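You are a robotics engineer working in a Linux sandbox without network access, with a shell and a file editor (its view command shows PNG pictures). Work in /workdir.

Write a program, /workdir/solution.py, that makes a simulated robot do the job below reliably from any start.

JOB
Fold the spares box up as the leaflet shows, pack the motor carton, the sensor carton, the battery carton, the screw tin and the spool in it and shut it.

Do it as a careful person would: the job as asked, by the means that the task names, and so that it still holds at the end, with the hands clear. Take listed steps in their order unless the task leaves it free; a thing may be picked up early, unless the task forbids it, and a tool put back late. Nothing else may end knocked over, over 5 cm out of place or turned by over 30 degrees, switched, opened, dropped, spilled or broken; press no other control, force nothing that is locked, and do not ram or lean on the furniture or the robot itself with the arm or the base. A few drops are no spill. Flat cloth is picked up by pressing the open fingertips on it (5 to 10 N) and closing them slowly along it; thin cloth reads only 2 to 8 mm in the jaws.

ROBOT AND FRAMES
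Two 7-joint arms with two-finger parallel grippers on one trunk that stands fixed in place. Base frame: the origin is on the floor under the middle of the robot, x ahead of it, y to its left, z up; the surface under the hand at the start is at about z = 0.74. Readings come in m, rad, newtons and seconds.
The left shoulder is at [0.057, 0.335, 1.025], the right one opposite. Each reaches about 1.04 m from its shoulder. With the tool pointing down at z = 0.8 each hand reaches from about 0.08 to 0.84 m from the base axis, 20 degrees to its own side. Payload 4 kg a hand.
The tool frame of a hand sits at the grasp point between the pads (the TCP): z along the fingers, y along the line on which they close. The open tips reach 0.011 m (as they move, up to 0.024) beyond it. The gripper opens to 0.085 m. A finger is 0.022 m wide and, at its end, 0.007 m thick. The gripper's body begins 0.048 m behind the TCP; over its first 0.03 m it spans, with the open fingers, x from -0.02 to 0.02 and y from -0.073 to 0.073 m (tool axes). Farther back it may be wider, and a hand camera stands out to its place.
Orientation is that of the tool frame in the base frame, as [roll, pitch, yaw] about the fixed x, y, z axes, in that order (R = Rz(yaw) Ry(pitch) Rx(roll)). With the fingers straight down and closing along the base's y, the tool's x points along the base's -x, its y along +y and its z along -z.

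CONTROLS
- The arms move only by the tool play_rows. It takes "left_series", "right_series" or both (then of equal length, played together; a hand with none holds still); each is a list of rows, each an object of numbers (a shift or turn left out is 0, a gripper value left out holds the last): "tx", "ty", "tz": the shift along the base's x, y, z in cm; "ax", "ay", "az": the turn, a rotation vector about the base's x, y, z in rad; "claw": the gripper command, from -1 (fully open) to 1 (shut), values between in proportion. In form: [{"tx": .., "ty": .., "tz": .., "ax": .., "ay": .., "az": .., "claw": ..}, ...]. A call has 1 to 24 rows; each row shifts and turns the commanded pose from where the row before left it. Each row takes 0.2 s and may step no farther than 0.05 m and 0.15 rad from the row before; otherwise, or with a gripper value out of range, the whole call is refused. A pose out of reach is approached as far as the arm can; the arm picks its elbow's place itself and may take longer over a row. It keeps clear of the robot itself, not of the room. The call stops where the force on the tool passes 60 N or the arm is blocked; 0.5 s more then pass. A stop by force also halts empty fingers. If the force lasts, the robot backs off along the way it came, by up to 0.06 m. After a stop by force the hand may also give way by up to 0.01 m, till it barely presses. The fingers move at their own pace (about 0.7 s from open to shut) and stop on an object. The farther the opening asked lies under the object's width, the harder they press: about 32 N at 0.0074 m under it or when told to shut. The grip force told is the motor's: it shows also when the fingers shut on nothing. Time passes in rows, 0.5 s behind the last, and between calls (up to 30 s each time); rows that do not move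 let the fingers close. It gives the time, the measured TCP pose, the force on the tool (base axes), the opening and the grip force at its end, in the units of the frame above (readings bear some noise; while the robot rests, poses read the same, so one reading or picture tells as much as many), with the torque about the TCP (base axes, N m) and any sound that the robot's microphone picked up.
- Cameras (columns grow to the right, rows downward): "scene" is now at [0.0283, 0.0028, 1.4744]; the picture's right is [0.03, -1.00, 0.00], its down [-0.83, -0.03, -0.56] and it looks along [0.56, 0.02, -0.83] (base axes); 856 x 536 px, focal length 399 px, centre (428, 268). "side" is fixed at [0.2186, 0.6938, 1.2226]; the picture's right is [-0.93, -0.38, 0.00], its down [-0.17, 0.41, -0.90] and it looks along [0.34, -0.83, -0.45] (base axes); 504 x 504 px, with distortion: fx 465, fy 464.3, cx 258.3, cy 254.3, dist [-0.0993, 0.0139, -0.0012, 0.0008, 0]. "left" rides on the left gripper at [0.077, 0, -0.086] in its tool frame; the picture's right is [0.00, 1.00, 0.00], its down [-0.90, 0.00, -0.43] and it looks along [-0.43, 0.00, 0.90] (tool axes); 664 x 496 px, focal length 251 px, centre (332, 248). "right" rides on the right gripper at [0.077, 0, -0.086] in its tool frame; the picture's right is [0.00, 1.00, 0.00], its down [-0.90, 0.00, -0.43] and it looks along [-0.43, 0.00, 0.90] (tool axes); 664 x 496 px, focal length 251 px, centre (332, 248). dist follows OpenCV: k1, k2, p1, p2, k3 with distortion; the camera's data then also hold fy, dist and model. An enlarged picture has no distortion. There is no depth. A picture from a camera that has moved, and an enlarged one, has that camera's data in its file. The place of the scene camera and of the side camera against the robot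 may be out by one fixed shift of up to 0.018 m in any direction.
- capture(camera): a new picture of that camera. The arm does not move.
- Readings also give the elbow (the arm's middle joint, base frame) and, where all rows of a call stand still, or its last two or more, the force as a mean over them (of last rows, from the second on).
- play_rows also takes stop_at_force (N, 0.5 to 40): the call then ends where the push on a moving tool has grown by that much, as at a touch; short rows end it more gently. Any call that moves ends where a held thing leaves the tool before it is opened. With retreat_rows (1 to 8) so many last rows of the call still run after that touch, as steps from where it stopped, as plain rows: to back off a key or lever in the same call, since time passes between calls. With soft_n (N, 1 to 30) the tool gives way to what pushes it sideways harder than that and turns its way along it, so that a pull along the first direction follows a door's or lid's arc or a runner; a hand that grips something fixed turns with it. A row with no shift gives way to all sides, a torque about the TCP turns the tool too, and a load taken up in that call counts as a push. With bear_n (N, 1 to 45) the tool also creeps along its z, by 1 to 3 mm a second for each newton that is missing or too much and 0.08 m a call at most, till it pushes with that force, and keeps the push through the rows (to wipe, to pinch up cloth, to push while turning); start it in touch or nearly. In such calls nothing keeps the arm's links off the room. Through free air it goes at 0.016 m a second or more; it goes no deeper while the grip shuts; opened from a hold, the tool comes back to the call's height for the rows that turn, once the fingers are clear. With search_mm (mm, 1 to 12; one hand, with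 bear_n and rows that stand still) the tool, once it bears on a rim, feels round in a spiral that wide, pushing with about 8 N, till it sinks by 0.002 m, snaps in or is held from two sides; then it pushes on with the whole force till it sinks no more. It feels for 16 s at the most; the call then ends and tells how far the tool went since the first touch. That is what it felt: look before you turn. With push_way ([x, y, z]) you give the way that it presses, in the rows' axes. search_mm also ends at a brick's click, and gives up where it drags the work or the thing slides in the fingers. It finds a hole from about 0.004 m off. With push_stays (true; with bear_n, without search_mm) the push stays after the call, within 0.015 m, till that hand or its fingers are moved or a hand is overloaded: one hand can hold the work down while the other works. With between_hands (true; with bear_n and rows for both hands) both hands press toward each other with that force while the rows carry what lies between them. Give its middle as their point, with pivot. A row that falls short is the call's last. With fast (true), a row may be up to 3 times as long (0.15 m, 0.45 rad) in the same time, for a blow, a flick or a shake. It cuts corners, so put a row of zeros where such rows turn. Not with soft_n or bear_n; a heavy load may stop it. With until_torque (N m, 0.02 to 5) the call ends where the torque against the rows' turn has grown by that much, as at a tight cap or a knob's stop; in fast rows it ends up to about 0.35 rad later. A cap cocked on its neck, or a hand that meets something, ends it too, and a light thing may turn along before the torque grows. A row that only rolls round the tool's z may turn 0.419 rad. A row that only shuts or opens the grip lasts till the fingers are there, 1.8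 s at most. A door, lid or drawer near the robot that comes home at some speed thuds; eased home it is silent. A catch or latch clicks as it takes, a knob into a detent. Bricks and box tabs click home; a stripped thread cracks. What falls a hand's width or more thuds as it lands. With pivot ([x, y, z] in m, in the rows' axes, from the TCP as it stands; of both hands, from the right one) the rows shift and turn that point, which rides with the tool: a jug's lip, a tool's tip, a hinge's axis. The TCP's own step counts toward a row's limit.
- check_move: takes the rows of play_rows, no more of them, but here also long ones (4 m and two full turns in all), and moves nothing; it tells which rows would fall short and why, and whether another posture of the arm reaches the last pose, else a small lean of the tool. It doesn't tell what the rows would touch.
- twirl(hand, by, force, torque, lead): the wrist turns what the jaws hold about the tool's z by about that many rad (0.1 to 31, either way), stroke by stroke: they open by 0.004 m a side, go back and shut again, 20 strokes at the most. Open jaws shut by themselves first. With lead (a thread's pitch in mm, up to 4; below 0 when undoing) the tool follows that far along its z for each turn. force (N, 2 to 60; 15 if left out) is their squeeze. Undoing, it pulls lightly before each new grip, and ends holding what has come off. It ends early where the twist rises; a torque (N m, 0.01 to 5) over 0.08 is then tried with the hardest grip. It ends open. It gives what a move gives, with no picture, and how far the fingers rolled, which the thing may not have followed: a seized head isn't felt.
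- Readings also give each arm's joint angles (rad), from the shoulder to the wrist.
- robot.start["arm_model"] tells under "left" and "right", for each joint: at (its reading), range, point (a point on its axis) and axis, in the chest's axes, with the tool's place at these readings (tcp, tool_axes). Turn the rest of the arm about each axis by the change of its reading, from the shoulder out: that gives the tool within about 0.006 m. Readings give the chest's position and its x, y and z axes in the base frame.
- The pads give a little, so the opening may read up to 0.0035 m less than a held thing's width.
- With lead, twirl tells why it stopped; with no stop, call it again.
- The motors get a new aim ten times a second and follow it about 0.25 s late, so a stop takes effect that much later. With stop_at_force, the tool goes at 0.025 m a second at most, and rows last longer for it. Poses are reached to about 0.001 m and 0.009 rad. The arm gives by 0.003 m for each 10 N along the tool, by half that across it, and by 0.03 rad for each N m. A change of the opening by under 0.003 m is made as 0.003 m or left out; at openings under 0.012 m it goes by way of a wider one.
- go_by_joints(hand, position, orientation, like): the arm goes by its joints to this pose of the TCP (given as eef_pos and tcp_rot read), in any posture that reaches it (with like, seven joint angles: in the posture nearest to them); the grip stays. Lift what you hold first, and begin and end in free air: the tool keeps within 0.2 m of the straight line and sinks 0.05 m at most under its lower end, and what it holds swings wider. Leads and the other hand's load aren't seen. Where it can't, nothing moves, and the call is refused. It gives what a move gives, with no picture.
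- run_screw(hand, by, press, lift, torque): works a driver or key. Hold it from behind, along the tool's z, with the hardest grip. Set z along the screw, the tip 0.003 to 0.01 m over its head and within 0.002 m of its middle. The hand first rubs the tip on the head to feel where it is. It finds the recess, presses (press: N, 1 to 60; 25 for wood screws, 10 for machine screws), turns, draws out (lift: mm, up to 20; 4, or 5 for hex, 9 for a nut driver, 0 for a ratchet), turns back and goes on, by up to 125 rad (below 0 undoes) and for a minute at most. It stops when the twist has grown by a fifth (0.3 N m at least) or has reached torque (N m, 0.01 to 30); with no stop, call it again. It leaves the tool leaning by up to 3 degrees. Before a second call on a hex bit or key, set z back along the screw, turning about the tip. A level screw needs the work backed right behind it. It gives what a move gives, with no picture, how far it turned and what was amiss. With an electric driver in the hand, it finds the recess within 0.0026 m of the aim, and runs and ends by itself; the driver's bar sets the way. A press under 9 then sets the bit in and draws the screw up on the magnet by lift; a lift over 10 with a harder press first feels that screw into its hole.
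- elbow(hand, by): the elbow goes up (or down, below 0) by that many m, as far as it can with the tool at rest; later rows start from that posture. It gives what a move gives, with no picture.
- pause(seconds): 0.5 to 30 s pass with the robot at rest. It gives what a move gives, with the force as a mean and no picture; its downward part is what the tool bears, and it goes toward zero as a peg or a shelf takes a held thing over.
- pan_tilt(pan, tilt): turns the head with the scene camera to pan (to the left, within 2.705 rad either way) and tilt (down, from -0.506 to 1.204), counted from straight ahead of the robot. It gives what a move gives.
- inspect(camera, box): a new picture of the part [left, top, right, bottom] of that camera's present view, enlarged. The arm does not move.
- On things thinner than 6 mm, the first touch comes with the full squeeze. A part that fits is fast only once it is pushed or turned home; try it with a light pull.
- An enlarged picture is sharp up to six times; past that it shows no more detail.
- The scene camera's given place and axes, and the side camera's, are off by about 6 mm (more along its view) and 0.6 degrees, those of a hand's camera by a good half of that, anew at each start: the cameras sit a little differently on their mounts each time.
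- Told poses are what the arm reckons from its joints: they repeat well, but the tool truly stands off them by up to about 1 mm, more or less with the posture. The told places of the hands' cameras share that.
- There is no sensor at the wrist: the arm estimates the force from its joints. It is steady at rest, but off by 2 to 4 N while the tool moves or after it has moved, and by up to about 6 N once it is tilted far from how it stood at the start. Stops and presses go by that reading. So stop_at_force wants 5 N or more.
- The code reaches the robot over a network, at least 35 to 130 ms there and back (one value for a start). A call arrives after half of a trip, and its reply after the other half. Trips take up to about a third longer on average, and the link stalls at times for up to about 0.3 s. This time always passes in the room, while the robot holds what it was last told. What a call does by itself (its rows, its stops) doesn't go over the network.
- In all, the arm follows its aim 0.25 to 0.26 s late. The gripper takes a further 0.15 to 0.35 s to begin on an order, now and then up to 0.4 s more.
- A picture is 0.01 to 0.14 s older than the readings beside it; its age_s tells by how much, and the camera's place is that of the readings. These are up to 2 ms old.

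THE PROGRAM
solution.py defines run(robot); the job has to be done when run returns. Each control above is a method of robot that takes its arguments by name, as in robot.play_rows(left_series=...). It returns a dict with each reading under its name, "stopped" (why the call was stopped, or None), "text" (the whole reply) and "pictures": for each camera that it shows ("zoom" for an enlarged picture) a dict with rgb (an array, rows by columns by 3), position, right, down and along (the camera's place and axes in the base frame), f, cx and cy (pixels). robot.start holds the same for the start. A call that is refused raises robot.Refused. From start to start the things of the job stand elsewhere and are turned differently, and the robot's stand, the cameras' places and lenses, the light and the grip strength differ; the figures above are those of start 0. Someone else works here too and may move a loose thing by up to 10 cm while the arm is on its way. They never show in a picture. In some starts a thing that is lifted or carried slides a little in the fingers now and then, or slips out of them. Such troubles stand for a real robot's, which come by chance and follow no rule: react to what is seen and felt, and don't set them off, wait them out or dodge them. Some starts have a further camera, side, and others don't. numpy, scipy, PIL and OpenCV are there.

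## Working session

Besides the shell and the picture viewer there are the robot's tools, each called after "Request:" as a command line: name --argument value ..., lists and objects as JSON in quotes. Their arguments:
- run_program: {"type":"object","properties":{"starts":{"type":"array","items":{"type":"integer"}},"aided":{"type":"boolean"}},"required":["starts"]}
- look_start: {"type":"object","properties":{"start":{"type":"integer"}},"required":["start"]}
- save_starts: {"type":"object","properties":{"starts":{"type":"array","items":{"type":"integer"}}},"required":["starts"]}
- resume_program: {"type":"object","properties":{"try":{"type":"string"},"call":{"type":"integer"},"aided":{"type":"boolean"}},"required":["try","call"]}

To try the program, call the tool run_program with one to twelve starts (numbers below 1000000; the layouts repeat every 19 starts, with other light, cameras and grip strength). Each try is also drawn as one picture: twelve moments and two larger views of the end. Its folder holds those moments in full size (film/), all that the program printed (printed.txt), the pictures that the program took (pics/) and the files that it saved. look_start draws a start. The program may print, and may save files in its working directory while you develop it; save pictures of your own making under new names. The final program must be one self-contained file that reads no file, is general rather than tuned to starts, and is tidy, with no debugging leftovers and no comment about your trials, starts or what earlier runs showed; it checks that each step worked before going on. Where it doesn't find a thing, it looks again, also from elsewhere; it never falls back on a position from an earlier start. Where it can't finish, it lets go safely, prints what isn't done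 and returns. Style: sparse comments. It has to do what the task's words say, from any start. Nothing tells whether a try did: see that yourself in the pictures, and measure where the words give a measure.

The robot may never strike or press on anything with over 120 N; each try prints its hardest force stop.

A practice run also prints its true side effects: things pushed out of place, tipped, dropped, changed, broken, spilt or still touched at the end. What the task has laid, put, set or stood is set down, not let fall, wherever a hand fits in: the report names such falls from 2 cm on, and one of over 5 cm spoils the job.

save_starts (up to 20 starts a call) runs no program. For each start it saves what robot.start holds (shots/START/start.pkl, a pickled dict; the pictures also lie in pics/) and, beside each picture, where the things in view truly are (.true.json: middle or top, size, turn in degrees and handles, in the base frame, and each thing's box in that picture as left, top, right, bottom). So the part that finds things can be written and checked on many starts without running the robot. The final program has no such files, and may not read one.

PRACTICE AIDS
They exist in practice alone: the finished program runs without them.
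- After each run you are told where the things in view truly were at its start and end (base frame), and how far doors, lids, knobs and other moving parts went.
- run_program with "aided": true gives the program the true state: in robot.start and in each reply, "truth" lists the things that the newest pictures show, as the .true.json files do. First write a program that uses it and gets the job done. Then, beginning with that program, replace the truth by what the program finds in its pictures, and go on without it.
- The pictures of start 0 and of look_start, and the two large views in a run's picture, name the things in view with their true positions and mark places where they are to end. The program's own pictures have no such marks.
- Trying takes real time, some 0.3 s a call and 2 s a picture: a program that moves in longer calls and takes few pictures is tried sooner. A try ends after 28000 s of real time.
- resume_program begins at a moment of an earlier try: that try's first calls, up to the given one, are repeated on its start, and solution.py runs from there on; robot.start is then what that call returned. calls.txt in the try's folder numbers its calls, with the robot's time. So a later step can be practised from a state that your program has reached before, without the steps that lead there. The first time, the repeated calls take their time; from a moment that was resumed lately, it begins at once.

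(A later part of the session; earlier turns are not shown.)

Request:
run_program --starts '[360,342,381,382,383,385,390,393,394,395,396,397]' --aided false

```text
start 360: the program ran to its end; ended at 1008 s after 465 calls; force stops 0; side effects: none; picture: runs/084_start360/film.png
truly, at the start (base frame, m): spares box middle [0.45, 0.047, 0.741], turned 162.0 degrees; motor carton middle [0.642, 0.218, 0.75], turned -108.0 degrees; spares box inside top [0.45, 0.045, 0.743], turned 162.0 degrees; sensor carton middle [0.671, 0.129, 0.749], turned 74.0 degrees; battery carton middle [0.641, -0.077, 0.748], turned -85.0 degrees; screw tin middle [0.645, 0.025, 0.748], turned 77.0 degrees; spool middle [0.56, -0.218, 0.749], turned -102.0 degrees; spares box inner wall middle [0.499, 0.194, 0.741], turned to 0.0 degrees (shut 90.0, open 0.0); spares box wall top middle [0.49, 0.169, 0.741], turned to -0.0 degrees (shut 90.0, open 0.0); spares box front wall middle [0.482, 0.143, 0.741], turned to -0.0 degrees (shut 90.0, open 0.0); spares box left front ear middle [0.592, 0.108, 0.741], turned to -0.0 degrees (shut 90.0, open 0.0); spares box right front ear middle [0.373, 0.18, 0.741], turned to -0.0 degrees (shut 90.0, open 0.0); spares box left side middle [0.56, 0.011, 0.741], turned to 0.0 degrees (shut 90.0, open 0.0); spares box lid middle [0.389, -0.14, 0.741], turned to 0.0 degrees (shut 90.0, open 0.0); spares box left lid wing middle [0.488, -0.175, 0.741], turned to 0.0 degrees (shut 90.0, open 0.0); spares box right side middle [0.341, 0.083, 0.741], turned to 0.0 degrees (shut 90.0, open 0.0)
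truly, at the end (base frame, m): spares box middle [0.432, 0.075, 0.741], turned -180.0 degrees; motor carton middle [0.397, 0.101, 0.753], turned -180.0 degrees; spares box inside top [0.432, 0.073, 0.743], turned -180.0 degrees; sensor carton middle [0.48, 0.045, 0.752], turned 1.0 degrees; battery carton middle [0.472, 0.099, 0.751], turned 0.0 degrees; screw tin middle [0.381, 0.046, 0.751], turned 79.0 degrees; spool middle [0.426, 0.037, 0.752], turned -43.0 degrees; alcohol bottle middle [0.403, -0.358, 0.786], turned -90.0 degrees; glue remover bottle middle [0.465, -0.358, 0.777], turned -90.0 degrees; flux bottle middle [0.342, -0.358, 0.772], turned -90.0 degrees; contact cleaner bottle middle [0.525, -0.358, 0.79], turned -90.0 degrees; lens fluid bottle middle [0.285, -0.358, 0.781], turned -90.0 degrees; cleaning caddy middle [0.37, -0.55, 0.754], turned -90.0 degrees; main controller module middle [0.525, 0.547, 0.746], turned -90.0 degrees; blue cloth middle [0.558, -0.549, 0.75], its own corners [[0.496, -0.411, 0.741], [0.496, -0.697, 0.741], [0.639, -0.688, 0.741], [0.61, -0.397, 0.743]], 45% lying open; motor driver module middle [0.587, 0.56, 0.75], turned -90.0 degrees
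truly, parts that move: spares box inner wall turns from 90 (shut) to 0 (open) degrees: 0 at the start, 0 to 123.8 on the way, 88 at the end; spares box wall top turns from 90 (shut) to 0 (open) degrees: -0 at the start, -0 to 95 on the way, 91.1 at the end; spares box front wall turns from 90 (shut) to 0 (open) degrees: -0 at the start, -0.1 to 91.1 on the way, 89.4 at the end; spares box left front ear turns from 90 (shut) to 0 (open) degrees: -0 at the start, -14 to 147.2 on the way, 89.6 at the end; spares box right front ear turns from 90 (shut) to 0 (open) degrees: -0 at the start, -21 to 149.8 on the way, 89.6 at the end; spares box left side turns from 90 (shut) to 0 (open) degrees: 0 at the start, 0 to 141.2 on the way, 89.7 at the end; spares box lid turns from 90 (shut) to 0 (open) degrees: 0 at the start, -0.6 to 92.7 on the way, 92.7 at the end; spares box left lid wing turns from 90 (shut) to 0 (open) degrees: 0 at the start, 0 to 167.5 on the way, 100.1 at the end

start 342: the program ran to its end; ended at 971 s after 456 calls; force stops 0; side effects: none; picture: runs/084_start342/film.png
truly, at the start (base frame, m): spares box middle [0.458, 0.015, 0.741], turned 162.0 degrees; motor carton middle [0.679, 0.111, 0.75], turned -84.0 degrees; spares box inside top [0.457, 0.014, 0.743], turned 162.0 degrees; sensor carton middle [0.651, 0.208, 0.749], turned -56.0 degrees; battery carton middle [0.687, -0.002, 0.748], turned -51.0 degrees; screw tin middle [0.704, -0.092, 0.748], turned 114.0 degrees; spool middle [0.623, -0.15, 0.749], turned 150.0 degrees; spares box left lid wing middle [0.495, -0.207, 0.741], turned to 0.0 degrees (shut 90.0, open 0.0); spares box left back ear middle [0.536, -0.116, 0.741], turned to 0.0 degrees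 (shut 90.0, open 0.0); contact cleaner bottle middle [0.575, -0.358, 0.79], turned -90.0 degrees; glue remover bottle middle [0.515, -0.358, 0.777], turned -90.0 degrees; alcohol bottle middle [0.453, -0.358, 0.786], turned -90.0 degrees; spares box lid middle [0.396, -0.171, 0.741], turned to 0.0 degrees (shut 90.0, open 0.0); spares box back wall middle [0.426, -0.08, 0.741], turned to -0.0 degrees (shut 90.0, open 0.0); spares box lid flap middle [0.368, -0.257, 0.741], turned to 0.0 degrees (shut 90.0, open 0.0); flux bottle middle [0.392, -0.358, 0.772], turned -90.0 degrees
truly, at the end (base frame, m): spares box middle [0.445, 0.057, 0.741], turned -180.0 degrees; motor carton middle [0.413, 0.084, 0.753], turned 180.0 degrees; spares box inside top [0.445, 0.056, 0.743], turned -180.0 degrees; sensor carton middle [0.493, 0.029, 0.752], turned -179.0 degrees; battery carton middle [0.485, 0.083, 0.751], turned -180.0 degrees; screw tin middle [0.392, 0.03, 0.751], turned 121.0 degrees; spool middle [0.438, 0.018, 0.752], turned 148.0 degrees; alcohol bottle middle [0.453, -0.358, 0.786], turned -90.0 degrees; flux bottle middle [0.392, -0.358, 0.772], turned -90.0 degrees; lens fluid bottle middle [0.335, -0.358, 0.781], turned -90.0 degrees; glue remover bottle middle [0.515, -0.358, 0.777], turned -90.0 degrees; cleaning caddy middle [0.42, -0.55, 0.754], turned -90.0 degrees; contact cleaner bottle middle [0.575, -0.358, 0.79], turned -90.0 degrees; main controller module middle [0.575, 0.547, 0.746], turned -90.0 degrees; blue cloth middle [0.608, -0.549, 0.75], its own corners [[0.546, -0.411, 0.741], [0.546, -0.697, 0.741], [0.689, -0.688, 0.741], [0.66, -0.397, 0.743]], 45% lying open; spares box wall top middle [0.445, 0.131, 0.789], turned to 90.9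 degrees (shut 90.0, open 0.0)
truly, parts that move: spares box left lid wing turns from 90 (shut) to 0 (open) degrees: 0 at the start, 0 to 167.8 on the way, 100.3 at the end; spares box left back ear turns from 90 (shut) to 0 (open) degrees: 0 at the start, -12.3 to 147.8 on the way, 89.4 at the end; spares box lid turns from 90 (shut) to 0 (open) degrees: 0 at the start, -0.6 to 92.4 on the way, 92.4 at the end; spares box back wall turns from 90 (shut) to 0 (open) degrees: -0 at the start, -0.2 to 90.5 on the way, 87.4 at the end; spares box lid flap turns from 90 (shut) to 0 (open) degrees: 0 at the start, 0 to 105.8 on the way, 87.2 at the end; spares box right side turns from 90 (shut) to 0 (open) degrees: 0 at the start, 0 to 143 on the way, 89.7 at the end; spares box right back ear turns from 90 (shut) to 0 (open) degrees: 0 at the start, -19.3 to 148.1 on the way, 89.4 at the end; spares box right front ear turns from 90 (shut) to 0 (open) degrees: -0 at the start, -19.3 to 148.8 on the way, 89.6 at the end

start 381: the program ran to its end; ended at 985 s after 479 calls; force stops 0; side effects: none; picture: runs/084_start381/film.png
truly, at the start (base frame, m): spares box middle [0.382, -0.108, 0.741], turned -1.0 degrees; motor carton middle [0.587, 0.038, 0.75], turned 0.0 degrees; spares box inside top [0.382, -0.107, 0.743], turned -1.0 degrees; sensor carton middle [0.613, 0.121, 0.749], turned -84.0 degrees; battery carton middle [0.629, -0.087, 0.748], turned -96.0 degrees; screw tin middle [0.678, 0.04, 0.748], turned 67.0 degrees; spool middle [0.582, -0.202, 0.749], turned -131.0 degrees; spares box right front ear middle [0.496, -0.212, 0.741], turned to -0.0 degrees (shut 90.0, open 0.0); contact cleaner bottle middle [0.525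, -0.408, 0.79], turned -90.0 degrees; spares box right side middle [0.497, -0.109, 0.741], turned to 0.0 degrees (shut 90.0, open 0.0); glue remover bottle middle [0.465, -0.408, 0.777], turned -90.0 degrees; spares box wall top middle [0.38, -0.236, 0.741], turned to -0.0 degrees (shut 90.0, open 0.0); spares box inner wall middle [0.38, -0.263, 0.741], turned to 0.0 degrees (shut 90.0, open 0.0); spares box front wall middle [0.381, -0.209, 0.741], turned to -0.0 degrees (shut 90.0, open 0.0); alcohol bottle middle [0.403, -0.408, 0.786], turned -90.0 degrees; spares box right lid wing middle [0.489, 0.09, 0.741], turned to 0.0 degrees (shut 90.0, open 0.0)
truly, at the end (base frame, m): spares box middle [0.424, -0.027, 0.741], turned 0.0 degrees; motor carton middle [0.389, -0.054, 0.753], turned 0.0 degrees; spares box inside top [0.424, -0.025, 0.743], turned 0.0 degrees; sensor carton middle [0.47, 0.003, 0.752], turned 180.0 degrees; battery carton middle [0.462, -0.051, 0.751], turned 0.0 degrees; screw tin middle [0.37, 0.001, 0.751], turned 67.0 degrees; spool middle [0.416, 0.012, 0.752], turned -131.0 degrees; alcohol bottle middle [0.403, -0.408, 0.786], turned -90.0 degrees; glue remover bottle middle [0.465, -0.408, 0.777], turned -90.0 degrees; flux bottle middle [0.342, -0.408, 0.772], turned -90.0 degrees; contact cleaner bottle middle [0.525, -0.408, 0.79], turned -90.0 degrees; lens fluid bottle middle [0.285, -0.408, 0.781], turned -90.0 degrees; main controller module middle [0.525, 0.497, 0.746], turned -90.0 degrees; cleaning caddy middle [0.37, -0.6, 0.754], turned -90.0 degrees; motor driver module middle [0.587, 0.51, 0.75], turned -90.0 degrees; blue cloth middle [0.558, -0.599, 0.75], its own corners [[0.496, -0.461, 0.741], [0.496, -0.747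, 0.741], [0.639, -0.738, 0.741], [0.61, -0.447, 0.743]], 45% lying open
truly, parts that move: spares box right front ear turns from 90 (shut) to 0 (open) degrees: -0 at the start, -14.6 to 146.2 on the way, 89.6 at the end; spares box right side turns from 90 (shut) to 0 (open) degrees: 0 at the start, 0 to 141.5 on the way, 89.6 at the end; spares box wall top turns from 90 (shut) to 0 (open) degrees: -0 at the start, -0 to 93.5 on the way, 89.7 at the end; spares box inner wall turns from 90 (shut) to 0 (open) degrees: 0 at the start, 0 to 122.9 on the way, 89.5 at the end; spares box front wall turns from 90 (shut) to 0 (open) degrees: -0 at the start, -0.1 to 91.5 on the way, 89.4 at the end; spares box right lid wing turns from 90 (shut) to 0 (open) degrees: 0 at the start, 0 to 168.1 on the way, 100.5 at the end; spares box left lid wing turns from 90 (shut) to 0 (open) degrees: 0 at the start, 0 to 167.9 on the way, 100.4 at the end; spares box lid turns from 90 (shut) to 0 (open) degrees: 0 at the start, -0.7 to 93 on the way, 93 at the end

start 382: the program ran to its end; ended at 909 s after 432 calls; force stops 0; side effects: none; picture: runs/084_start382/film.png
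truly, at the start (base frame, m): spares box middle [0.499, -0.05, 0.741], turned 156.0 degrees; motor carton middle [0.72, 0.259, 0.75], turned -94.0 degrees; spares box inside top [0.498, -0.052, 0.743], turned 156.0 degrees; sensor carton middle [0.73, 0.048, 0.749], turned -54.0 degrees; battery carton middle [0.678, -0.126, 0.748], turned 63.0 degrees; screw tin middle [0.734, -0.035, 0.748], turned 5.0 degrees; spool middle [0.775, -0.115, 0.749], turned 84.0 degrees; spares box inner wall middle [0.561, 0.091, 0.741], turned to -0.0 degrees (shut 90.0, open 0.0); spares box left lid wing middle [0.515, -0.275, 0.741], turned to 0.0 degrees (shut 90.0, open 0.0); spares box lid middle [0.419, -0.23, 0.741], turned to -0.0 degrees (shut 90.0, open 0.0); spares box left back ear middle [0.564, -0.189, 0.741], turned to 0.0 degrees (shut 90.0, open 0.0); spares box wall top middle [0.55, 0.067, 0.741], turned to -0.0 degrees (shut 90.0, open 0.0); spares box right front ear middle [0.434, 0.09, 0.741], turned to -0.0 degrees (shut 90.0, open 0.0); spares box back wall middle [0.458, -0.143, 0.741], turned to -0.0 degrees (shut 90.0, open 0.0); spares box front wall middle [0.539, 0.042, 0.741], turned to -0.0 degrees (shut 90.0, open 0.0); alcohol bottle middle [0.503, -0.408, 0.786], turned -90.0 degrees
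truly, at the end (base frame, m): spares box middle [0.498, 0.013, 0.741], turned 179.0 degrees; motor carton middle [0.464, 0.04, 0.753], turned 179.0 degrees; spares box inside top [0.498, 0.012, 0.743], turned 179.0 degrees; sensor carton middle [0.545, -0.016, 0.752], turned 179.0 degrees; battery carton middle [0.539, 0.036, 0.751], turned 179.0 degrees; screw tin middle [0.444, -0.013, 0.751], turned 4.0 degrees; spool middle [0.491, -0.026, 0.752], turned 80.0 degrees; lens fluid bottle middle [0.385, -0.408, 0.781], turned -90.0 degrees; flux bottle middle [0.442, -0.408, 0.772], turned -90.0 degrees; alcohol bottle middle [0.503, -0.408, 0.786], turned -90.0 degrees; glue remover bottle middle [0.565, -0.408, 0.777], turned -90.0 degrees; cleaning caddy middle [0.47, -0.6, 0.754], turned -90.0 degrees; contact cleaner bottle middle [0.625, -0.408, 0.79], turned -90.0 degrees; main controller module middle [0.625, 0.497, 0.746], turned -90.0 degrees; motor driver module middle [0.687, 0.51, 0.75], turned -90.0 degrees; blue cloth middle [0.659, -0.599, 0.75], its own corners [[0.597, -0.461, 0.741], [0.596, -0.747, 0.741], [0.739, -0.738, 0.741], [0.71, -0.447, 0.743]], 45% lying open
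truly, parts that move: spares box inner wall turns from 90 (shut) to 0 (open) degrees: -0 at the start, -0 to 124 on the way, 88.6 at the end; spares box left lid wing turns from 90 (shut) to 0 (open) degrees: 0 at the start, 0 to 167 on the way, 99.8 at the end; spares box lid turns from 90 (shut) to 0 (open) degrees: -0 at the start, -0.6 to 92.2 on the way, 92.2 at the end; spares box left back ear turns from 90 (shut) to 0 (open) degrees: 0 at the start, -12.2 to 146.8 on the way, 89.4 at the end; spares box wall top turns from 90 (shut) to 0 (open) degrees: -0 at the start, -0 to 94.5 on the way, 90.5 at the end; spares box right front ear turns from 90 (shut) to 0 (open) degrees: -0 at the start, -20.9 to 148.9 on the way, 89.6 at the end; spares box back wall turns from 90 (shut) to 0 (open) degrees: -0 at the start, -0.1 to 90.5 on the way, 87.4 at the end; spares box front wall turns from 90 (shut) to 0 (open) degrees: -0 at the start, -0.1 to 91.7 on the way, 89.4 at the end

start 383: the program ran to its end; ended at 933 s after 446 calls; force stops 0; side effects: none; picture: runs/084_start383/film.png
truly, at the start (base frame, m): spares box middle [0.55, 0.092, 0.741], turned -168.0 degrees; motor carton middle [0.756, 0.037, 0.75], turned 104.0 degrees; spares box inside top [0.55, 0.09, 0.743], turned -168.0 degrees; sensor carton middle [0.778, 0.203, 0.749], turned 153.0 degrees; battery carton middle [0.803, 0.263, 0.748], turned -177.0 degrees; screw tin middle [0.769, -0.21, 0.748], turned 179.0 degrees; spool middle [0.803, -0.042, 0.749], turned 91.0 degrees; alcohol bottle middle [0.553, -0.308, 0.786], turned -90.0 degrees; flux bottle middle [0.492, -0.308, 0.772], turned -90.0 degrees; lens fluid bottle middle [0.435, -0.308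, 0.781], turned -90.0 degrees; spares box right lid wing middle [0.488, -0.125, 0.741], turned to 0.0 degrees (shut 90.0, open 0.0); glue remover bottle middle [0.615, -0.308, 0.777], turned -90.0 degrees; spares box lid flap middle [0.61, -0.189, 0.741], turned to 0.0 degrees (shut 90.0, open 0.0); spares box lid middle [0.591, -0.1, 0.741], turned to 0.0 degrees (shut 90.0, open 0.0); contact cleaner bottle middle [0.675, -0.308, 0.79], turned -90.0 degrees; spares box right back ear middle [0.458, -0.03, 0.741], turned to 0.0 degrees (shut 90.0, open 0.0)
truly, at the end (base frame, m): spares box middle [0.547, 0.11, 0.741], turned -179.0 degrees; motor carton middle [0.512, 0.136, 0.753], turned -178.0 degrees; spares box inside top [0.547, 0.108, 0.743], turned -179.0 degrees; sensor carton middle [0.594, 0.083, 0.752], turned 2.0 degrees; battery carton middle [0.587, 0.137, 0.751], turned -178.0 degrees; screw tin middle [0.495, 0.082, 0.751], turned -179.0 degrees; spool middle [0.54, 0.071, 0.752], turned 93.0 degrees; lens fluid bottle middle [0.435, -0.308, 0.781], turned -90.0 degrees; flux bottle middle [0.492, -0.308, 0.772], turned -90.0 degrees; cleaning caddy middle [0.52, -0.5, 0.754], turned -90.0 degrees; alcohol bottle middle [0.553, -0.308, 0.786], turned -90.0 degrees; glue remover bottle middle [0.615, -0.308, 0.777], turned -90.0 degrees; spares box right front ear middle [0.483, 0.182, 0.766], turned to 89.6 degrees (shut 90.0, open 0.0); spares box wall top middle [0.545, 0.184, 0.79], turned to 89.2 degrees (shut 90.0, open 0.0); spares box front wall middle [0.545, 0.187, 0.766], turned to 89.4 degrees (shut 90.0, open 0.0); spares box inner wall middle [0.545, 0.18, 0.766], turned to 90.0 degrees (shut 90.0, open 0.0)
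truly, parts that move: spares box right lid wing turns from 90 (shut) to 0 (open) degrees: 0 at the start, 0 to 167.6 on the way, 100.2 at the end; spares box lid flap turns from 90 (shut) to 0 (open) degrees: 0 at the start, 0 to 104.5 on the way, 86.5 at the end; spares box lid turns from 90 (shut) to 0 (open) degrees: 0 at the start, -0.7 to 93.2 on the way, 93.2 at the end; spares box right back ear turns from 90 (shut) to 0 (open) degrees: 0 at the start, -18 to 148.8 on the way, 89.4 at the end; spares box inner wall turns from 90 (shut) to 0 (open) degrees: 0 at the start, 0 to 125.1 on the way, 90 at the end; spares box wall top turns from 90 (shut) to 0 (open) degrees: -0 at the start, -0.1 to 92.8 on the way, 89.2 at the end; spares box right front ear turns from 90 (shut) to 0 (open) degrees: -0 at the start, -18 to 148.3 on the way, 89.6 at the end; spares box right side turns from 90 (shut) to 0 (open) degrees: 0 at the start, 0 to 142.5 on the way, 89.5 at the end

start 385: the program ran to its end; ended at 933 s after 410 calls; force stops 0; side effects: none; picture: runs/084_start385/film.png
truly, at the start (base frame, m): spares box middle [0.385, 0.132, 0.741], turned -171.0 degrees; motor carton middle [0.58, 0.267, 0.75], turned 94.0 degrees; spares box inside top [0.385, 0.13, 0.743], turned -171.0 degrees; sensor carton middle [0.632, 0.085, 0.749], turned 19.0 degrees; battery carton middle [0.603, -0.121, 0.748], turned -153.0 degrees; screw tin middle [0.608, -0.055, 0.748], turned -101.0 degrees; spool middle [0.622, 0.011, 0.749], turned 171.0 degrees; contact cleaner bottle middle [0.525, -0.308, 0.79], turned -90.0 degrees; glue remover bottle middle [0.465, -0.308, 0.777], turned -90.0 degrees; spares box left front ear middle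 [0.483, 0.251, 0.741], turned to -0.0 degrees (shut 90.0, open 0.0); spares box lid flap middle [0.431, -0.152, 0.741], turned to 0.0 degrees (shut 90.0, open 0.0); alcohol bottle middle [0.403, -0.308, 0.786], turned -90.0 degrees; spares box left lid wing middle [0.521, -0.048, 0.741], turned to 0.0 degrees (shut 90.0, open 0.0); spares box lid middle [0.416, -0.062, 0.741], turned to 0.0 degrees (shut 90.0, open 0.0); spares box inner wall middle [0.36, 0.285, 0.741], turned to 0.0 degrees (shut 90.0, open 0.0); spares box wall top middle [0.364, 0.258, 0.741], turned to -0.0 degrees (shut 90.0, open 0.0)
truly, at the end (base frame, m): spares box middle [0.436, 0.123, 0.741], turned -178.0 degrees; motor carton middle [0.501, 0.219, 0.75], turned 2.0 degrees; spares box inside top [0.436, 0.122, 0.743], turned -178.0 degrees; sensor carton middle [0.632, 0.085, 0.749], turned 19.0 degrees; battery carton middle [0.656, -0.133, 0.748], turned 0.0 degrees; screw tin middle [0.587, -0.198, 0.748], turned -40.0 degrees; spool middle [0.622, 0.011, 0.749], turned 171.0 degrees; alcohol bottle middle [0.403, -0.308, 0.786], turned -90.0 degrees; glue remover bottle middle [0.465, -0.308, 0.777], turned -90.0 degrees; cleaning caddy middle [0.37, -0.5, 0.754], turned -90.0 degrees; flux bottle middle [0.342, -0.308, 0.772], turned -90.0 degrees; contact cleaner bottle middle [0.525, -0.308, 0.79], turned -90.0 degrees; lens fluid bottle middle [0.285, -0.308, 0.781], turned -90.0 degrees; spares box wall top middle [0.434, 0.197, 0.79], turned to 90.1 degrees (shut 90.0, open 0.0); blue cloth middle [0.559, -0.499, 0.75], its own corners [[0.497, -0.361, 0.741], [0.496, -0.647, 0.741], [0.639, -0.638, 0.741], [0.61, -0.347, 0.743]], 45% lying open; spares box front wall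 middle [0.434, 0.2, 0.766], turned to 89.4 degrees (shut 90.0, open 0.0)
truly, parts that move: spares box left front ear turns from 90 (shut) to 0 (open) degrees: -0 at the start, -14.7 to 147.7 on the way, 89.6 at the end; spares box lid flap turns from 90 (shut) to 0 (open) degrees: 0 at the start, 0 to 100.2 on the way, 58.3 at the end; spares box left lid wing turns from 90 (shut) to 0 (open) degrees: 0 at the start, 0 to 165.9 on the way, 99.2 at the end; spares box lid turns from 90 (shut) to 0 (open) degrees: 0 at the start, -0.1 to 2.4 on the way, -0 at the end; spares box inner wall turns from 90 (shut) to 0 (open) degrees: 0 at the start, 0 to 124.3 on the way, 89.1 at the end; spares box wall top turns from 90 (shut) to 0 (open) degrees: -0 at the start, -0 to 94.9 on the way, 90.1 at the end; spares box front wall turns from 90 (shut) to 0 (open) degrees: -0 at the start, -0.1 to 90.7 on the way, 89.4 at the end; spares box right front ear turns from 90 (shut) to 0 (open) degrees: -0 at the start, -25.6 to 147.6 on the way, 89.6 at the end
pack the motor carton: stopped in row 8 (left hand): the held thing left the tool; the commanded pose is now the measured one
pack the motor carton: the motor carton is not under the hand
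pack the motor carton: the motor carton is not under the hand
pack the motor carton: the motor carton is not under the hand
pack the motor carton: the motor carton is not under the hand
pack the motor carton: the motor carton is not under the hand
pack the motor carton: the motor carton is not under the hand
not done: pack the motor carton, pack the sensor carton, pack the battery carton, pack the screw tin, pack the spool, check the contents, shut the lid

start 390: the program ran to its end; ended at 961 s after 451 calls; force stops 0; side effects: none; picture: runs/084_start390/film.png
truly, at the start (base frame, m): spares box middle [0.506, 0.062, 0.741], turned 152.0 degrees; motor carton middle [0.758, 0.182, 0.75], turned -111.0 degrees; spares box inside top [0.505, 0.06, 0.743], turned 152.0 degrees; sensor carton middle [0.671, 0.229, 0.749], turned 1.0 degrees; battery carton middle [0.744, 0.071, 0.748], turned -54.0 degrees; screw tin middle [0.664, -0.081, 0.748], turned 34.0 degrees; spool middle [0.738, -0.157, 0.749], turned -86.0 degrees; spares box left lid wing middle [0.506, -0.164, 0.741], turned to 0.0 degrees (shut 90.0, open 0.0); spares box left back ear middle [0.561, -0.081, 0.741], turned to 0.0 degrees (shut 90.0, open 0.0); spares box lid middle [0.414, -0.112, 0.741], turned to -0.0 degrees (shut 90.0, open 0.0); alcohol bottle middle [0.503, -0.358, 0.786], turned -90.0 degrees; glue remover bottle middle [0.565, -0.358, 0.777], turned -90.0 degrees; spares box lid flap middle [0.372, -0.192, 0.741], turned to 0.0 degrees (shut 90.0, open 0.0); contact cleaner bottle middle [0.625, -0.358, 0.79], turned -90.0 degrees; flux bottle middle [0.442, -0.358, 0.772], turned -90.0 degrees; spares box back wall middle [0.459, -0.027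, 0.741], turned to -0.0 degrees (shut 90.0, open 0.0)
truly, at the end (base frame, m): spares box middle [0.499, 0.055, 0.741], turned 179.0 degrees; motor carton middle [0.465, 0.082, 0.753], turned 179.0 degrees; spares box inside top [0.499, 0.053, 0.743], turned 179.0 degrees; sensor carton middle [0.544, 0.023, 0.752], turned -1.0 degrees; battery carton middle [0.537, 0.077, 0.751], turned -1.0 degrees; screw tin middle [0.447, 0.029, 0.751], turned 62.0 degrees; spool middle [0.491, 0.014, 0.752], turned -87.0 degrees; lens fluid bottle middle [0.385, -0.358, 0.781], turned -90.0 degrees; flux bottle middle [0.442, -0.358, 0.772], turned -90.0 degrees; alcohol bottle middle [0.503, -0.358, 0.786], turned -90.0 degrees; glue remover bottle middle [0.565, -0.358, 0.777], turned -90.0 degrees; cleaning caddy middle [0.47, -0.55, 0.754], turned -90.0 degrees; contact cleaner bottle middle [0.625, -0.358, 0.79], turned -90.0 degrees; main controller module middle [0.625, 0.547, 0.746], turned -90.0 degrees; spares box wall top middle [0.5, 0.128, 0.79], turned to 89.0 degrees (shut 90.0, open 0.0); spares box right front ear middle [0.438, 0.129, 0.766], turned to 89.6 degrees (shut 90.0, open 0.0)
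truly, parts that move: spares box left lid wing turns from 90 (shut) to 0 (open) degrees: 0 at the start, 0 to 163.1 on the way, 97.4 at the end; spares box left back ear turns from 90 (shut) to 0 (open) degrees: 0 at the start, -11.9 to 146.7 on the way, 89.4 at the end; spares box lid turns from 90 (shut) to 0 (open) degrees: -0 at the start, -0.7 to 92.5 on the way, 92.5 at the end; spares box lid flap turns from 90 (shut) to 0 (open) degrees: 0 at the start, 0 to 105.9 on the way, 87.1 at the end; spares box back wall turns from 90 (shut) to 0 (open) degrees: -0 at the start, -0 to 90.5 on the way, 87.4 at the end; spares box right front ear turns from 90 (shut) to 0 (open) degrees: -0 at the start, -21.6 to 148.3 on the way, 89.6 at the end; spares box right side turns from 90 (shut) to 0 (open) degrees: 0 at the start, 0 to 143.8 on the way, 89.5 at the end; spares box right back ear turns from 90 (shut) to 0 (open) degrees: 0 at the start, -21.6 to 147.4 on the way, 89.4 at the end

start 393: the program ran to its end; ended at 1014 s after 495 calls; force stops 0; side effects: none; picture: runs/084_start393/film.png
truly, at the start (base frame, m): spares box middle [0.404, -0.073, 0.741], turned -157.0 degrees; motor carton middle [0.694, 0.019, 0.75], turned -76.0 degrees; spares box inside top [0.405, -0.075, 0.743], turned -157.0 degrees; sensor carton middle [0.618, 0.074, 0.749], turned -79.0 degrees; battery carton middle [0.6, -0.003, 0.748], turned -96.0 degrees; screw tin middle [0.681, -0.063, 0.748], turned 169.0 degrees; spool middle [0.692, -0.206, 0.749], turned 87.0 degrees; spares box lid flap middle [0.516, -0.338, 0.741], turned to 0.0 degrees (shut 90.0, open 0.0); contact cleaner bottle middle [0.525, -0.458, 0.79], turned -90.0 degrees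; spares box lid middle [0.481, -0.254, 0.741], turned to 0.0 degrees (shut 90.0, open 0.0); spares box left lid wing middle [0.579, -0.216, 0.741], turned to 0.0 degrees (shut 90.0, open 0.0); glue remover bottle middle [0.465, -0.458, 0.777], turned -90.0 degrees; spares box right lid wing middle [0.385, -0.298, 0.741], turned to 0.0 degrees (shut 90.0, open 0.0); spares box back wall middle [0.443, -0.166, 0.741], turned to -0.0 degrees (shut 90.0, open 0.0); alcohol bottle middle [0.403, -0.458, 0.786], turned -90.0 degrees; spares box left back ear middle [0.55, -0.121, 0.741], turned to 0.0 degrees (shut 90.0, open 0.0)
truly, at the end (base frame, m): spares box middle [0.436, 0.079, 0.741], turned -178.0 degrees; motor carton middle [0.401, 0.103, 0.753], turned -178.0 degrees; spares box inside top [0.436, 0.077, 0.743], turned -178.0 degrees; sensor carton middle [0.484, 0.051, 0.752], turned -177.0 degrees; battery carton middle [0.475, 0.103, 0.751], turned -179.0 degrees; screw tin middle [0.385, 0.049, 0.751], turned 170.0 degrees; spool middle [0.431, 0.038, 0.752], turned 89.0 degrees; alcohol bottle middle [0.403, -0.458, 0.786], turned -90.0 degrees; glue remover bottle middle [0.465, -0.458, 0.777], turned -90.0 degrees; flux bottle middle [0.342, -0.458, 0.772], turned -90.0 degrees; contact cleaner bottle middle [0.525, -0.458, 0.79], turned -90.0 degrees; lens fluid bottle middle [0.285, -0.458, 0.781], turned -90.0 degrees; main controller module middle [0.525, 0.447, 0.746], turned -90.0 degrees; motor driver module middle [0.587, 0.46, 0.75], turned -90.0 degrees; cleaning caddy middle [0.37, -0.65, 0.754], turned -90.0 degrees; spares box wall top middle [0.434, 0.153, 0.789], turned to 91.2 degrees (shut 90.0, open 0.0)
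truly, parts that move: spares box lid flap turns from 90 (shut) to 0 (open) degrees: 0 at the start, 0 to 106.4 on the way, 86.9 at the end; spares box lid turns from 90 (shut) to 0 (open) degrees: 0 at the start, -0.7 to 92.7 on the way, 92.7 at the end; spares box left lid wing turns from 90 (shut) to 0 (open) degrees: 0 at the start, 0 to 169.6 on the way, 100.9 at the end; spares box right lid wing turns from 90 (shut) to 0 (open) degrees: 0 at the start, 0 to 168 on the way, 100.5 at the end; spares box back wall turns from 90 (shut) to 0 (open) degrees: -0 at the start, -0.1 to 90.5 on the way, 87.4 at the end; spares box left back ear turns from 90 (shut) to 0 (open) degrees: 0 at the start, -9.8 to 145.8 on the way, 89.4 at the end; spares box front wall turns from 90 (shut) to 0 (open) degrees: -0 at the start, -0 to 91.3 on the way, 89.4 at the end; spares box wall top turns from 90 (shut) to 0 (open) degrees: -0 at the start, -0 to 95 on the way, 91.2 at the end

start 394: the program ran to its end; ended at 441 s after 240 calls; force stops 0; side effects: none; picture: runs/084_start394/film.png
truly, at the start (base frame, m): spares box middle [0.399, 0.109, 0.741], turned 9.0 degrees; motor carton middle [0.583, 0.183, 0.75], turned -57.0 degrees; spares box inside top [0.398, 0.111, 0.743], turned 9.0 degrees; sensor carton middle [0.559, 0.276, 0.749], turned -115.0 degrees; battery carton middle [0.599, 0.045, 0.748], turned 126.0 degrees; screw tin middle [0.666, 0.215, 0.748], turned 113.0 degrees; spool middle [0.619, -0.041, 0.749], turned 130.0 degrees; contact cleaner bottle middle [0.525, -0.258, 0.79], turned -90.0 degrees; glue remover bottle middle [0.465, -0.258, 0.777], turned -90.0 degrees; spares box inner wall middle [0.423, -0.044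, 0.741], turned to 0.0 degrees (shut 90.0, open 0.0); spares box right front ear middle [0.529, 0.026, 0.741], turned to -0.0 degrees (shut 90.0, open 0.0); spares box right lid wing middle [0.472, 0.322, 0.741], turned to 0.0 degrees (shut 90.0, open 0.0); spares box wall top middle [0.418, -0.018, 0.741], turned to -0.0 degrees (shut 90.0, open 0.0); alcohol bottle middle [0.403, -0.258, 0.786], turned -90.0 degrees; spares box front wall middle [0.414, 0.009, 0.741], turned to -0.0 degrees (shut 90.0, open 0.0); main controller module middle [0.525, 0.647, 0.746], turned -90.0 degrees
truly, at the end (base frame, m): spares box middle [0.399, 0.109, 0.741], turned 9.0 degrees; motor carton middle [0.583, 0.183, 0.75], turned -57.0 degrees; spares box inside top [0.398, 0.111, 0.743], turned 9.0 degrees; sensor carton middle [0.559, 0.276, 0.749], turned -115.0 degrees; battery carton middle [0.599, 0.045, 0.748], turned 126.0 degrees; screw tin middle [0.666, 0.215, 0.748], turned 113.0 degrees; spool middle [0.619, -0.041, 0.749], turned 130.0 degrees; cleaning caddy middle [0.37, -0.45, 0.754], turned -90.0 degrees; spares box lid flap middle [0.354, 0.393, 0.741], turned to 0.0 degrees (shut 90.0, open 0.0); alcohol bottle middle [0.403, -0.258, 0.786], turned -90.0 degrees; spares box lid middle [0.368, 0.303, 0.741], turned to 0.0 degrees (shut 90.0, open 0.0); spares box right lid wing middle [0.472, 0.322, 0.741], turned to 0.0 degrees (shut 90.0, open 0.0); glue remover bottle middle [0.465, -0.258, 0.777], turned -90.0 degrees; flux bottle middle [0.342, -0.258, 0.772], turned -90.0 degrees; blue cloth middle [0.558, -0.449, 0.75], its own corners [[0.496, -0.311, 0.741], [0.496, -0.597, 0.741], [0.639, -0.588, 0.741], [0.61, -0.297, 0.743]], 45% lying open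; contact cleaner bottle middle [0.525, -0.258, 0.79], turned -90.0 degrees
truly, parts that move: spares box inner wall turns from 90 (shut) to 0 (open) degrees: 0 at the start, 0 to 0 on the way, 0 at the end; spares box right front ear turns from 90 (shut) to 0 (open) degrees: -0 at the start, -0 to -0 on the way, -0 at the end; spares box right lid wing turns from 90 (shut) to 0 (open) degrees: 0 at the start, 0 to 0 on the way, 0 at the end; spares box wall top turns from 90 (shut) to 0 (open) degrees: -0 at the start, -0 to -0 on the way, -0 at the end; spares box front wall turns from 90 (shut) to 0 (open) degrees: -0 at the start, -0 to -0 on the way, -0 at the end; spares box lid flap turns from 90 (shut) to 0 (open) degrees: 0 at the start, 0 to 0 on the way, 0 at the end; spares box lid turns from 90 (shut) to 0 (open) degrees: 0 at the start, 0 to 0 on the way, 0 at the end; spares box left back ear turns from 90 (shut) to 0 (open) degrees: 0 at the start, 0 to 0 on the way, 0 at the end
find the blank and the spares: the pictures of the blank do not agree
find the blank and the spares: the pictures of the blank do not agree
find the blank and the spares: the pictures of the blank do not agree
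find the blank and the spares: the pictures of the blank do not agree
find the blank and the spares: the pictures of the blank do not agree
find the blank and the spares: the pictures of the blank do not agree
find the blank and the spares: the pictures of the blank do not agree
not done: find the blank and the spares, make room, fold the far side wall, fold the near side wall, fold the far front ear, fold the near front ear, fold the far back ear, fold the near back ear, raise the front wall, lock the front wall, fold the back wall, fold the flap, fold the near wing, fold the far wing, pack the motor carton, pack the sensor carton, pack the battery carton, pack the screw tin, pack the spool, check the contents, shut the lid

start 395: the program ran to its end; ended at 969 s after 476 calls; force stops 0; side effects: none; picture: runs/084_start395/film.png
truly, at the start (base frame, m): spares box middle [0.414, 0.097, 0.741], turned 158.0 degrees; motor carton middle [0.72, 0.207, 0.75], turned -4.0 degrees; spares box inside top [0.414, 0.095, 0.743], turned 158.0 degrees; sensor carton middle [0.681, 0.091, 0.749], turned -45.0 degrees; battery carton middle [0.574, -0.029, 0.748], turned -111.0 degrees; screw tin middle [0.588, -0.141, 0.748], turned -18.0 degrees; spool middle [0.69, -0.157, 0.749], turned -24.0 degrees; spares box wall top middle [0.462, 0.215, 0.741], turned to 0.0 degrees (shut 90.0, open 0.0); spares box front wall middle [0.452, 0.19, 0.741], turned to -0.0 degrees (shut 90.0, open 0.0); spares box left front ear middle [0.56, 0.148, 0.741], turned to -0.0 degrees (shut 90.0, open 0.0); spares box inner wall middle [0.473, 0.24, 0.741], turned to 0.0 degrees (shut 90.0, open 0.0); alcohol bottle middle [0.453, -0.358, 0.786], turned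 -90.0 degrees; glue remover bottle middle [0.515, -0.358, 0.777], turned -90.0 degrees; contact cleaner bottle middle [0.575, -0.358, 0.79], turned -90.0 degrees; spares box left side middle [0.522, 0.053, 0.741], turned to 0.0 degrees (shut 90.0, open 0.0); flux bottle middle [0.392, -0.358, 0.772], turned -90.0 degrees
truly, at the end (base frame, m): spares box middle [0.443, 0.056, 0.741], turned -180.0 degrees; motor carton middle [0.408, 0.083, 0.753], turned 1.0 degrees; spares box inside top [0.443, 0.054, 0.743], turned -180.0 degrees; sensor carton middle [0.49, 0.026, 0.752], turned -179.0 degrees; battery carton middle [0.482, 0.081, 0.751], turned -179.0 degrees; screw tin middle [0.39, 0.029, 0.751], turned -16.0 degrees; spool middle [0.435, 0.018, 0.752], turned -24.0 degrees; alcohol bottle middle [0.453, -0.358, 0.786], turned -90.0 degrees; flux bottle middle [0.392, -0.358, 0.772], turned -90.0 degrees; lens fluid bottle middle [0.335, -0.358, 0.781], turned -90.0 degrees; glue remover bottle middle [0.515, -0.358, 0.777], turned -90.0 degrees; cleaning caddy middle [0.42, -0.55, 0.754], turned -90.0 degrees; contact cleaner bottle middle [0.575, -0.358, 0.79], turned -90.0 degrees; main controller module middle [0.575, 0.547, 0.746], turned -90.0 degrees; blue cloth middle [0.609, -0.549, 0.75], its own corners [[0.547, -0.411, 0.741], [0.546, -0.697, 0.741], [0.689, -0.688, 0.741], [0.66, -0.397, 0.743]], 45% lying open; spares box wall top middle [0.443, 0.13, 0.789], turned to 91.2 degrees (shut 90.0, open 0.0)
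truly, parts that move: spares box wall top turns from 90 (shut) to 0 (open) degrees: 0 at the start, 0 to 95 on the way, 91.2 at the end; spares box front wall turns from 90 (shut) to 0 (open) degrees: -0 at the start, -0.1 to 91.7 on the way, 89.4 at the end; spares box left front ear turns from 90 (shut) to 0 (open) degrees: -0 at the start, -9.2 to 146.3 on the way, 89.6 at the end; spares box inner wall turns from 90 (shut) to 0 (open) degrees: 0 at the start, 0 to 125 on the way, 87.9 at the end; spares box left side turns from 90 (shut) to 0 (open) degrees: 0 at the start, 0 to 138.9 on the way, 89.7 at the end; spares box right front ear turns from 90 (shut) to 0 (open) degrees: -0 at the start, -21.9 to 148.5 on the way, 89.6 at the end; spares box right side turns from 90 (shut) to 0 (open) degrees: -0 at the start, -0 to 144 on the way, 89.7 at the end; spares box right back ear turns from 90 (shut) to 0 (open) degrees: 0 at the start, -21.9 to 149 on the way, 89.4 at the end

start 396: the program ran to its end; ended at 949 s after 475 calls; force stops 0; side effects: none; picture: runs/084_start396/film.png
truly, at the start (base frame, m): spares box middle [0.372, -0.038, 0.741], turned -168.0 degrees; motor carton middle [0.607, 0.109, 0.75], turned 59.0 degrees; spares box inside top [0.372, -0.04, 0.743], turned -168.0 degrees; sensor carton middle [0.537, 0.199, 0.749], turned -84.0 degrees; battery carton middle [0.602, 0.015, 0.748], turned -16.0 degrees; screw tin middle [0.656, -0.287, 0.748], turned 70.0 degrees; spool middle [0.611, -0.13, 0.749], turned 148.0 degrees; contact cleaner bottle middle [0.525, -0.408, 0.79], turned -90.0 degrees; glue remover bottle middle [0.465, -0.408, 0.777], turned -90.0 degrees; spares box left lid wing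 middle [0.517, -0.21, 0.741], turned to 0.0 degrees (shut 90.0, open 0.0); spares box lid flap middle [0.433, -0.319, 0.741], turned to 0.0 degrees (shut 90.0, open 0.0); alcohol bottle middle [0.403, -0.408, 0.786], turned -90.0 degrees; spares box lid middle [0.414, -0.23, 0.741], turned to 0.0 degrees (shut 90.0, open 0.0); spares box left front ear middle [0.463, 0.087, 0.741], turned to -0.0 degrees (shut 90.0, open 0.0); spares box left back ear middle [0.506, -0.111, 0.741], turned to 0.0 degrees (shut 90.0, open 0.0); flux bottle middle [0.342, -0.408, 0.772], turned -90.0 degrees
truly, at the end (base frame, m): spares box middle [0.435, 0.017, 0.741], turned -177.0 degrees; motor carton middle [0.398, 0.041, 0.753], turned 3.0 degrees; spares box inside top [0.435, 0.015, 0.743], turned -177.0 degrees; sensor carton middle [0.484, -0.011, 0.752], turned -177.0 degrees; battery carton middle [0.473, 0.041, 0.751], turned 3.0 degrees; screw tin middle [0.385, -0.015, 0.751], turned 73.0 degrees; spool middle [0.431, -0.025, 0.752], turned 180.0 degrees; alcohol bottle middle [0.403, -0.408, 0.786], turned -90.0 degrees; glue remover bottle middle [0.465, -0.408, 0.777], turned -90.0 degrees; flux bottle middle [0.342, -0.408, 0.772], turned -90.0 degrees; contact cleaner bottle middle [0.525, -0.408, 0.79], turned -90.0 degrees; lens fluid bottle middle [0.285, -0.408, 0.781], turned -90.0 degrees; main controller module middle [0.525, 0.497, 0.746], turned -90.0 degrees; cleaning caddy middle [0.37, -0.6, 0.754], turned -90.0 degrees; motor driver module middle [0.587, 0.51, 0.75], turned -90.0 degrees; blue cloth middle [0.558, -0.599, 0.75], its own corners [[0.496, -0.461, 0.741], [0.496, -0.747, 0.741], [0.639, -0.738, 0.741], [0.61, -0.447, 0.743]], 45%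 lying open
truly, parts that move: spares box left lid wing turns from 90 (shut) to 0 (open) degrees: 0 at the start, 0 to 169 on the way, 101 at the end; spares box lid flap turns from 90 (shut) to 0 (open) degrees: 0 at the start, 0 to 104.7 on the way, 87.9 at the end; spares box lid turns from 90 (shut) to 0 (open) degrees: 0 at the start, -0.7 to 91.5 on the way, 91.5 at the end; spares box left front ear turns from 90 (shut) to 0 (open) degrees: -0 at the start, -14.8 to 147 on the way, 89.6 at the end; spares box left back ear turns from 90 (shut) to 0 (open) degrees: 0 at the start, -14.7 to 147.1 on the way, 89.4 at the end; spares box right lid wing turns from 90 (shut) to 0 (open) degrees: 0 at the start, 0 to 167.6 on the way, 100.2 at the end; spares box front wall turns from 90 (shut) to 0 (open) degrees: -0 at the start, -0.1 to 91.3 on the way, 89.4 at the end; spares box wall top turns from 90 (shut) to 0 (open) degrees: -0 at the start, -0 to 95 on the way, 90.5 at the end

start 397: the program ran to its end; ended at 977 s after 481 calls; force stops 0; side effects: none; picture: runs/084_start397/film.png
truly, at the start (base frame, m): spares box middle [0.434, 0.066, 0.741], turned 12.0 degrees; motor carton middle [0.732, 0.218, 0.75], turned 19.0 degrees; spares box inside top [0.434, 0.067, 0.743], turned 12.0 degrees; sensor carton middle [0.721, 0.001, 0.749], turned -81.0 degrees; battery carton middle [0.612, -0.096, 0.748], turned -11.0 degrees; screw tin middle [0.645, 0.076, 0.748], turned -140.0 degrees; spool middle [0.622, -0.183, 0.749], turned 86.0 degrees; contact cleaner bottle middle [0.575, -0.358, 0.79], turned -90.0 degrees; alcohol bottle middle [0.453, -0.358, 0.786], turned -90.0 degrees; glue remover bottle middle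 [0.515, -0.358, 0.777], turned -90.0 degrees; spares box inner wall middle [0.465, -0.086, 0.741], turned to 0.0 degrees (shut 90.0, open 0.0); flux bottle middle [0.392, -0.358, 0.772], turned -90.0 degrees; spares box back wall middle [0.414, 0.164, 0.741], turned to 0.0 degrees (shut 90.0, open 0.0); spares box wall top middle [0.46, -0.06, 0.741], turned to 0.0 degrees (shut 90.0, open 0.0); spares box lid middle [0.395, 0.258, 0.741], turned to 0.0 degrees (shut 90.0, open 0.0); lens fluid bottle middle [0.335, -0.358, 0.781], turned -90.0 degrees
truly, at the end (base frame, m): spares box middle [0.445, 0.016, 0.741], turned -1.0 degrees; motor carton middle [0.411, -0.01, 0.753], turned -1.0 degrees; spares box inside top [0.445, 0.018, 0.743], turned -1.0 degrees; sensor carton middle [0.493, 0.044, 0.752], turned 179.0 degrees; battery carton middle [0.484, -0.01, 0.751], turned -1.0 degrees; screw tin middle [0.393, 0.043, 0.751], turned -142.0 degrees; spool middle [0.439, 0.054, 0.752], turned 84.0 degrees; alcohol bottle middle [0.453, -0.358, 0.786], turned -90.0 degrees; flux bottle middle [0.392, -0.358, 0.772], turned -90.0 degrees; lens fluid bottle middle [0.335, -0.358, 0.781], turned -90.0 degrees; glue remover bottle middle [0.515, -0.358, 0.777], turned -90.0 degrees; cleaning caddy middle [0.42, -0.55, 0.754], turned -90.0 degrees; contact cleaner bottle middle [0.575, -0.358, 0.79], turned -90.0 degrees; main controller module middle [0.575, 0.547, 0.746], turned -90.0 degrees; blue cloth middle [0.609, -0.549, 0.75], its own corners [[0.547, -0.411, 0.741], [0.546, -0.697, 0.741], [0.689, -0.688, 0.741], [0.66, -0.397, 0.743]], 45% lying open; motor driver module middle [0.637, 0.56, 0.75], turned -90.0 degrees
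truly, parts that move: spares box inner wall turns from 90 (shut) to 0 (open) degrees: 0 at the start, 0 to 124.2 on the way, 88.1 at the end; spares box back wall turns from 90 (shut) to 0 (open) degrees: 0 at the start, 0 to 90.5 on the way, 87.4 at the end; spares box wall top turns from 90 (shut) to 0 (open) degrees: 0 at the start, 0 to 95 on the way, 91 at the end; spares box lid turns from 90 (shut) to 0 (open) degrees: 0 at the start, -0.5 to 92.5 on the way, 92.5 at the end; spares box lid flap turns from 90 (shut) to 0 (open) degrees: -0 at the start, -0 to 105.6 on the way, 87 at the end; spares box right lid wing turns from 90 (shut) to 0 (open) degrees: 0 at the start, 0 to 163 on the way, 97.3 at the end; spares box left back ear turns from 90 (shut) to 0 (open) degrees: 0 at the start, -16.3 to 147.9 on the way, 89.4 at the end; spares box left lid wing turns from 90 (shut) to 0 (open) degrees: 0 at the start, 0 to 167.8 on the way, 100.4 at the end
pack the sensor carton: the sensor carton is not in the fingers
```

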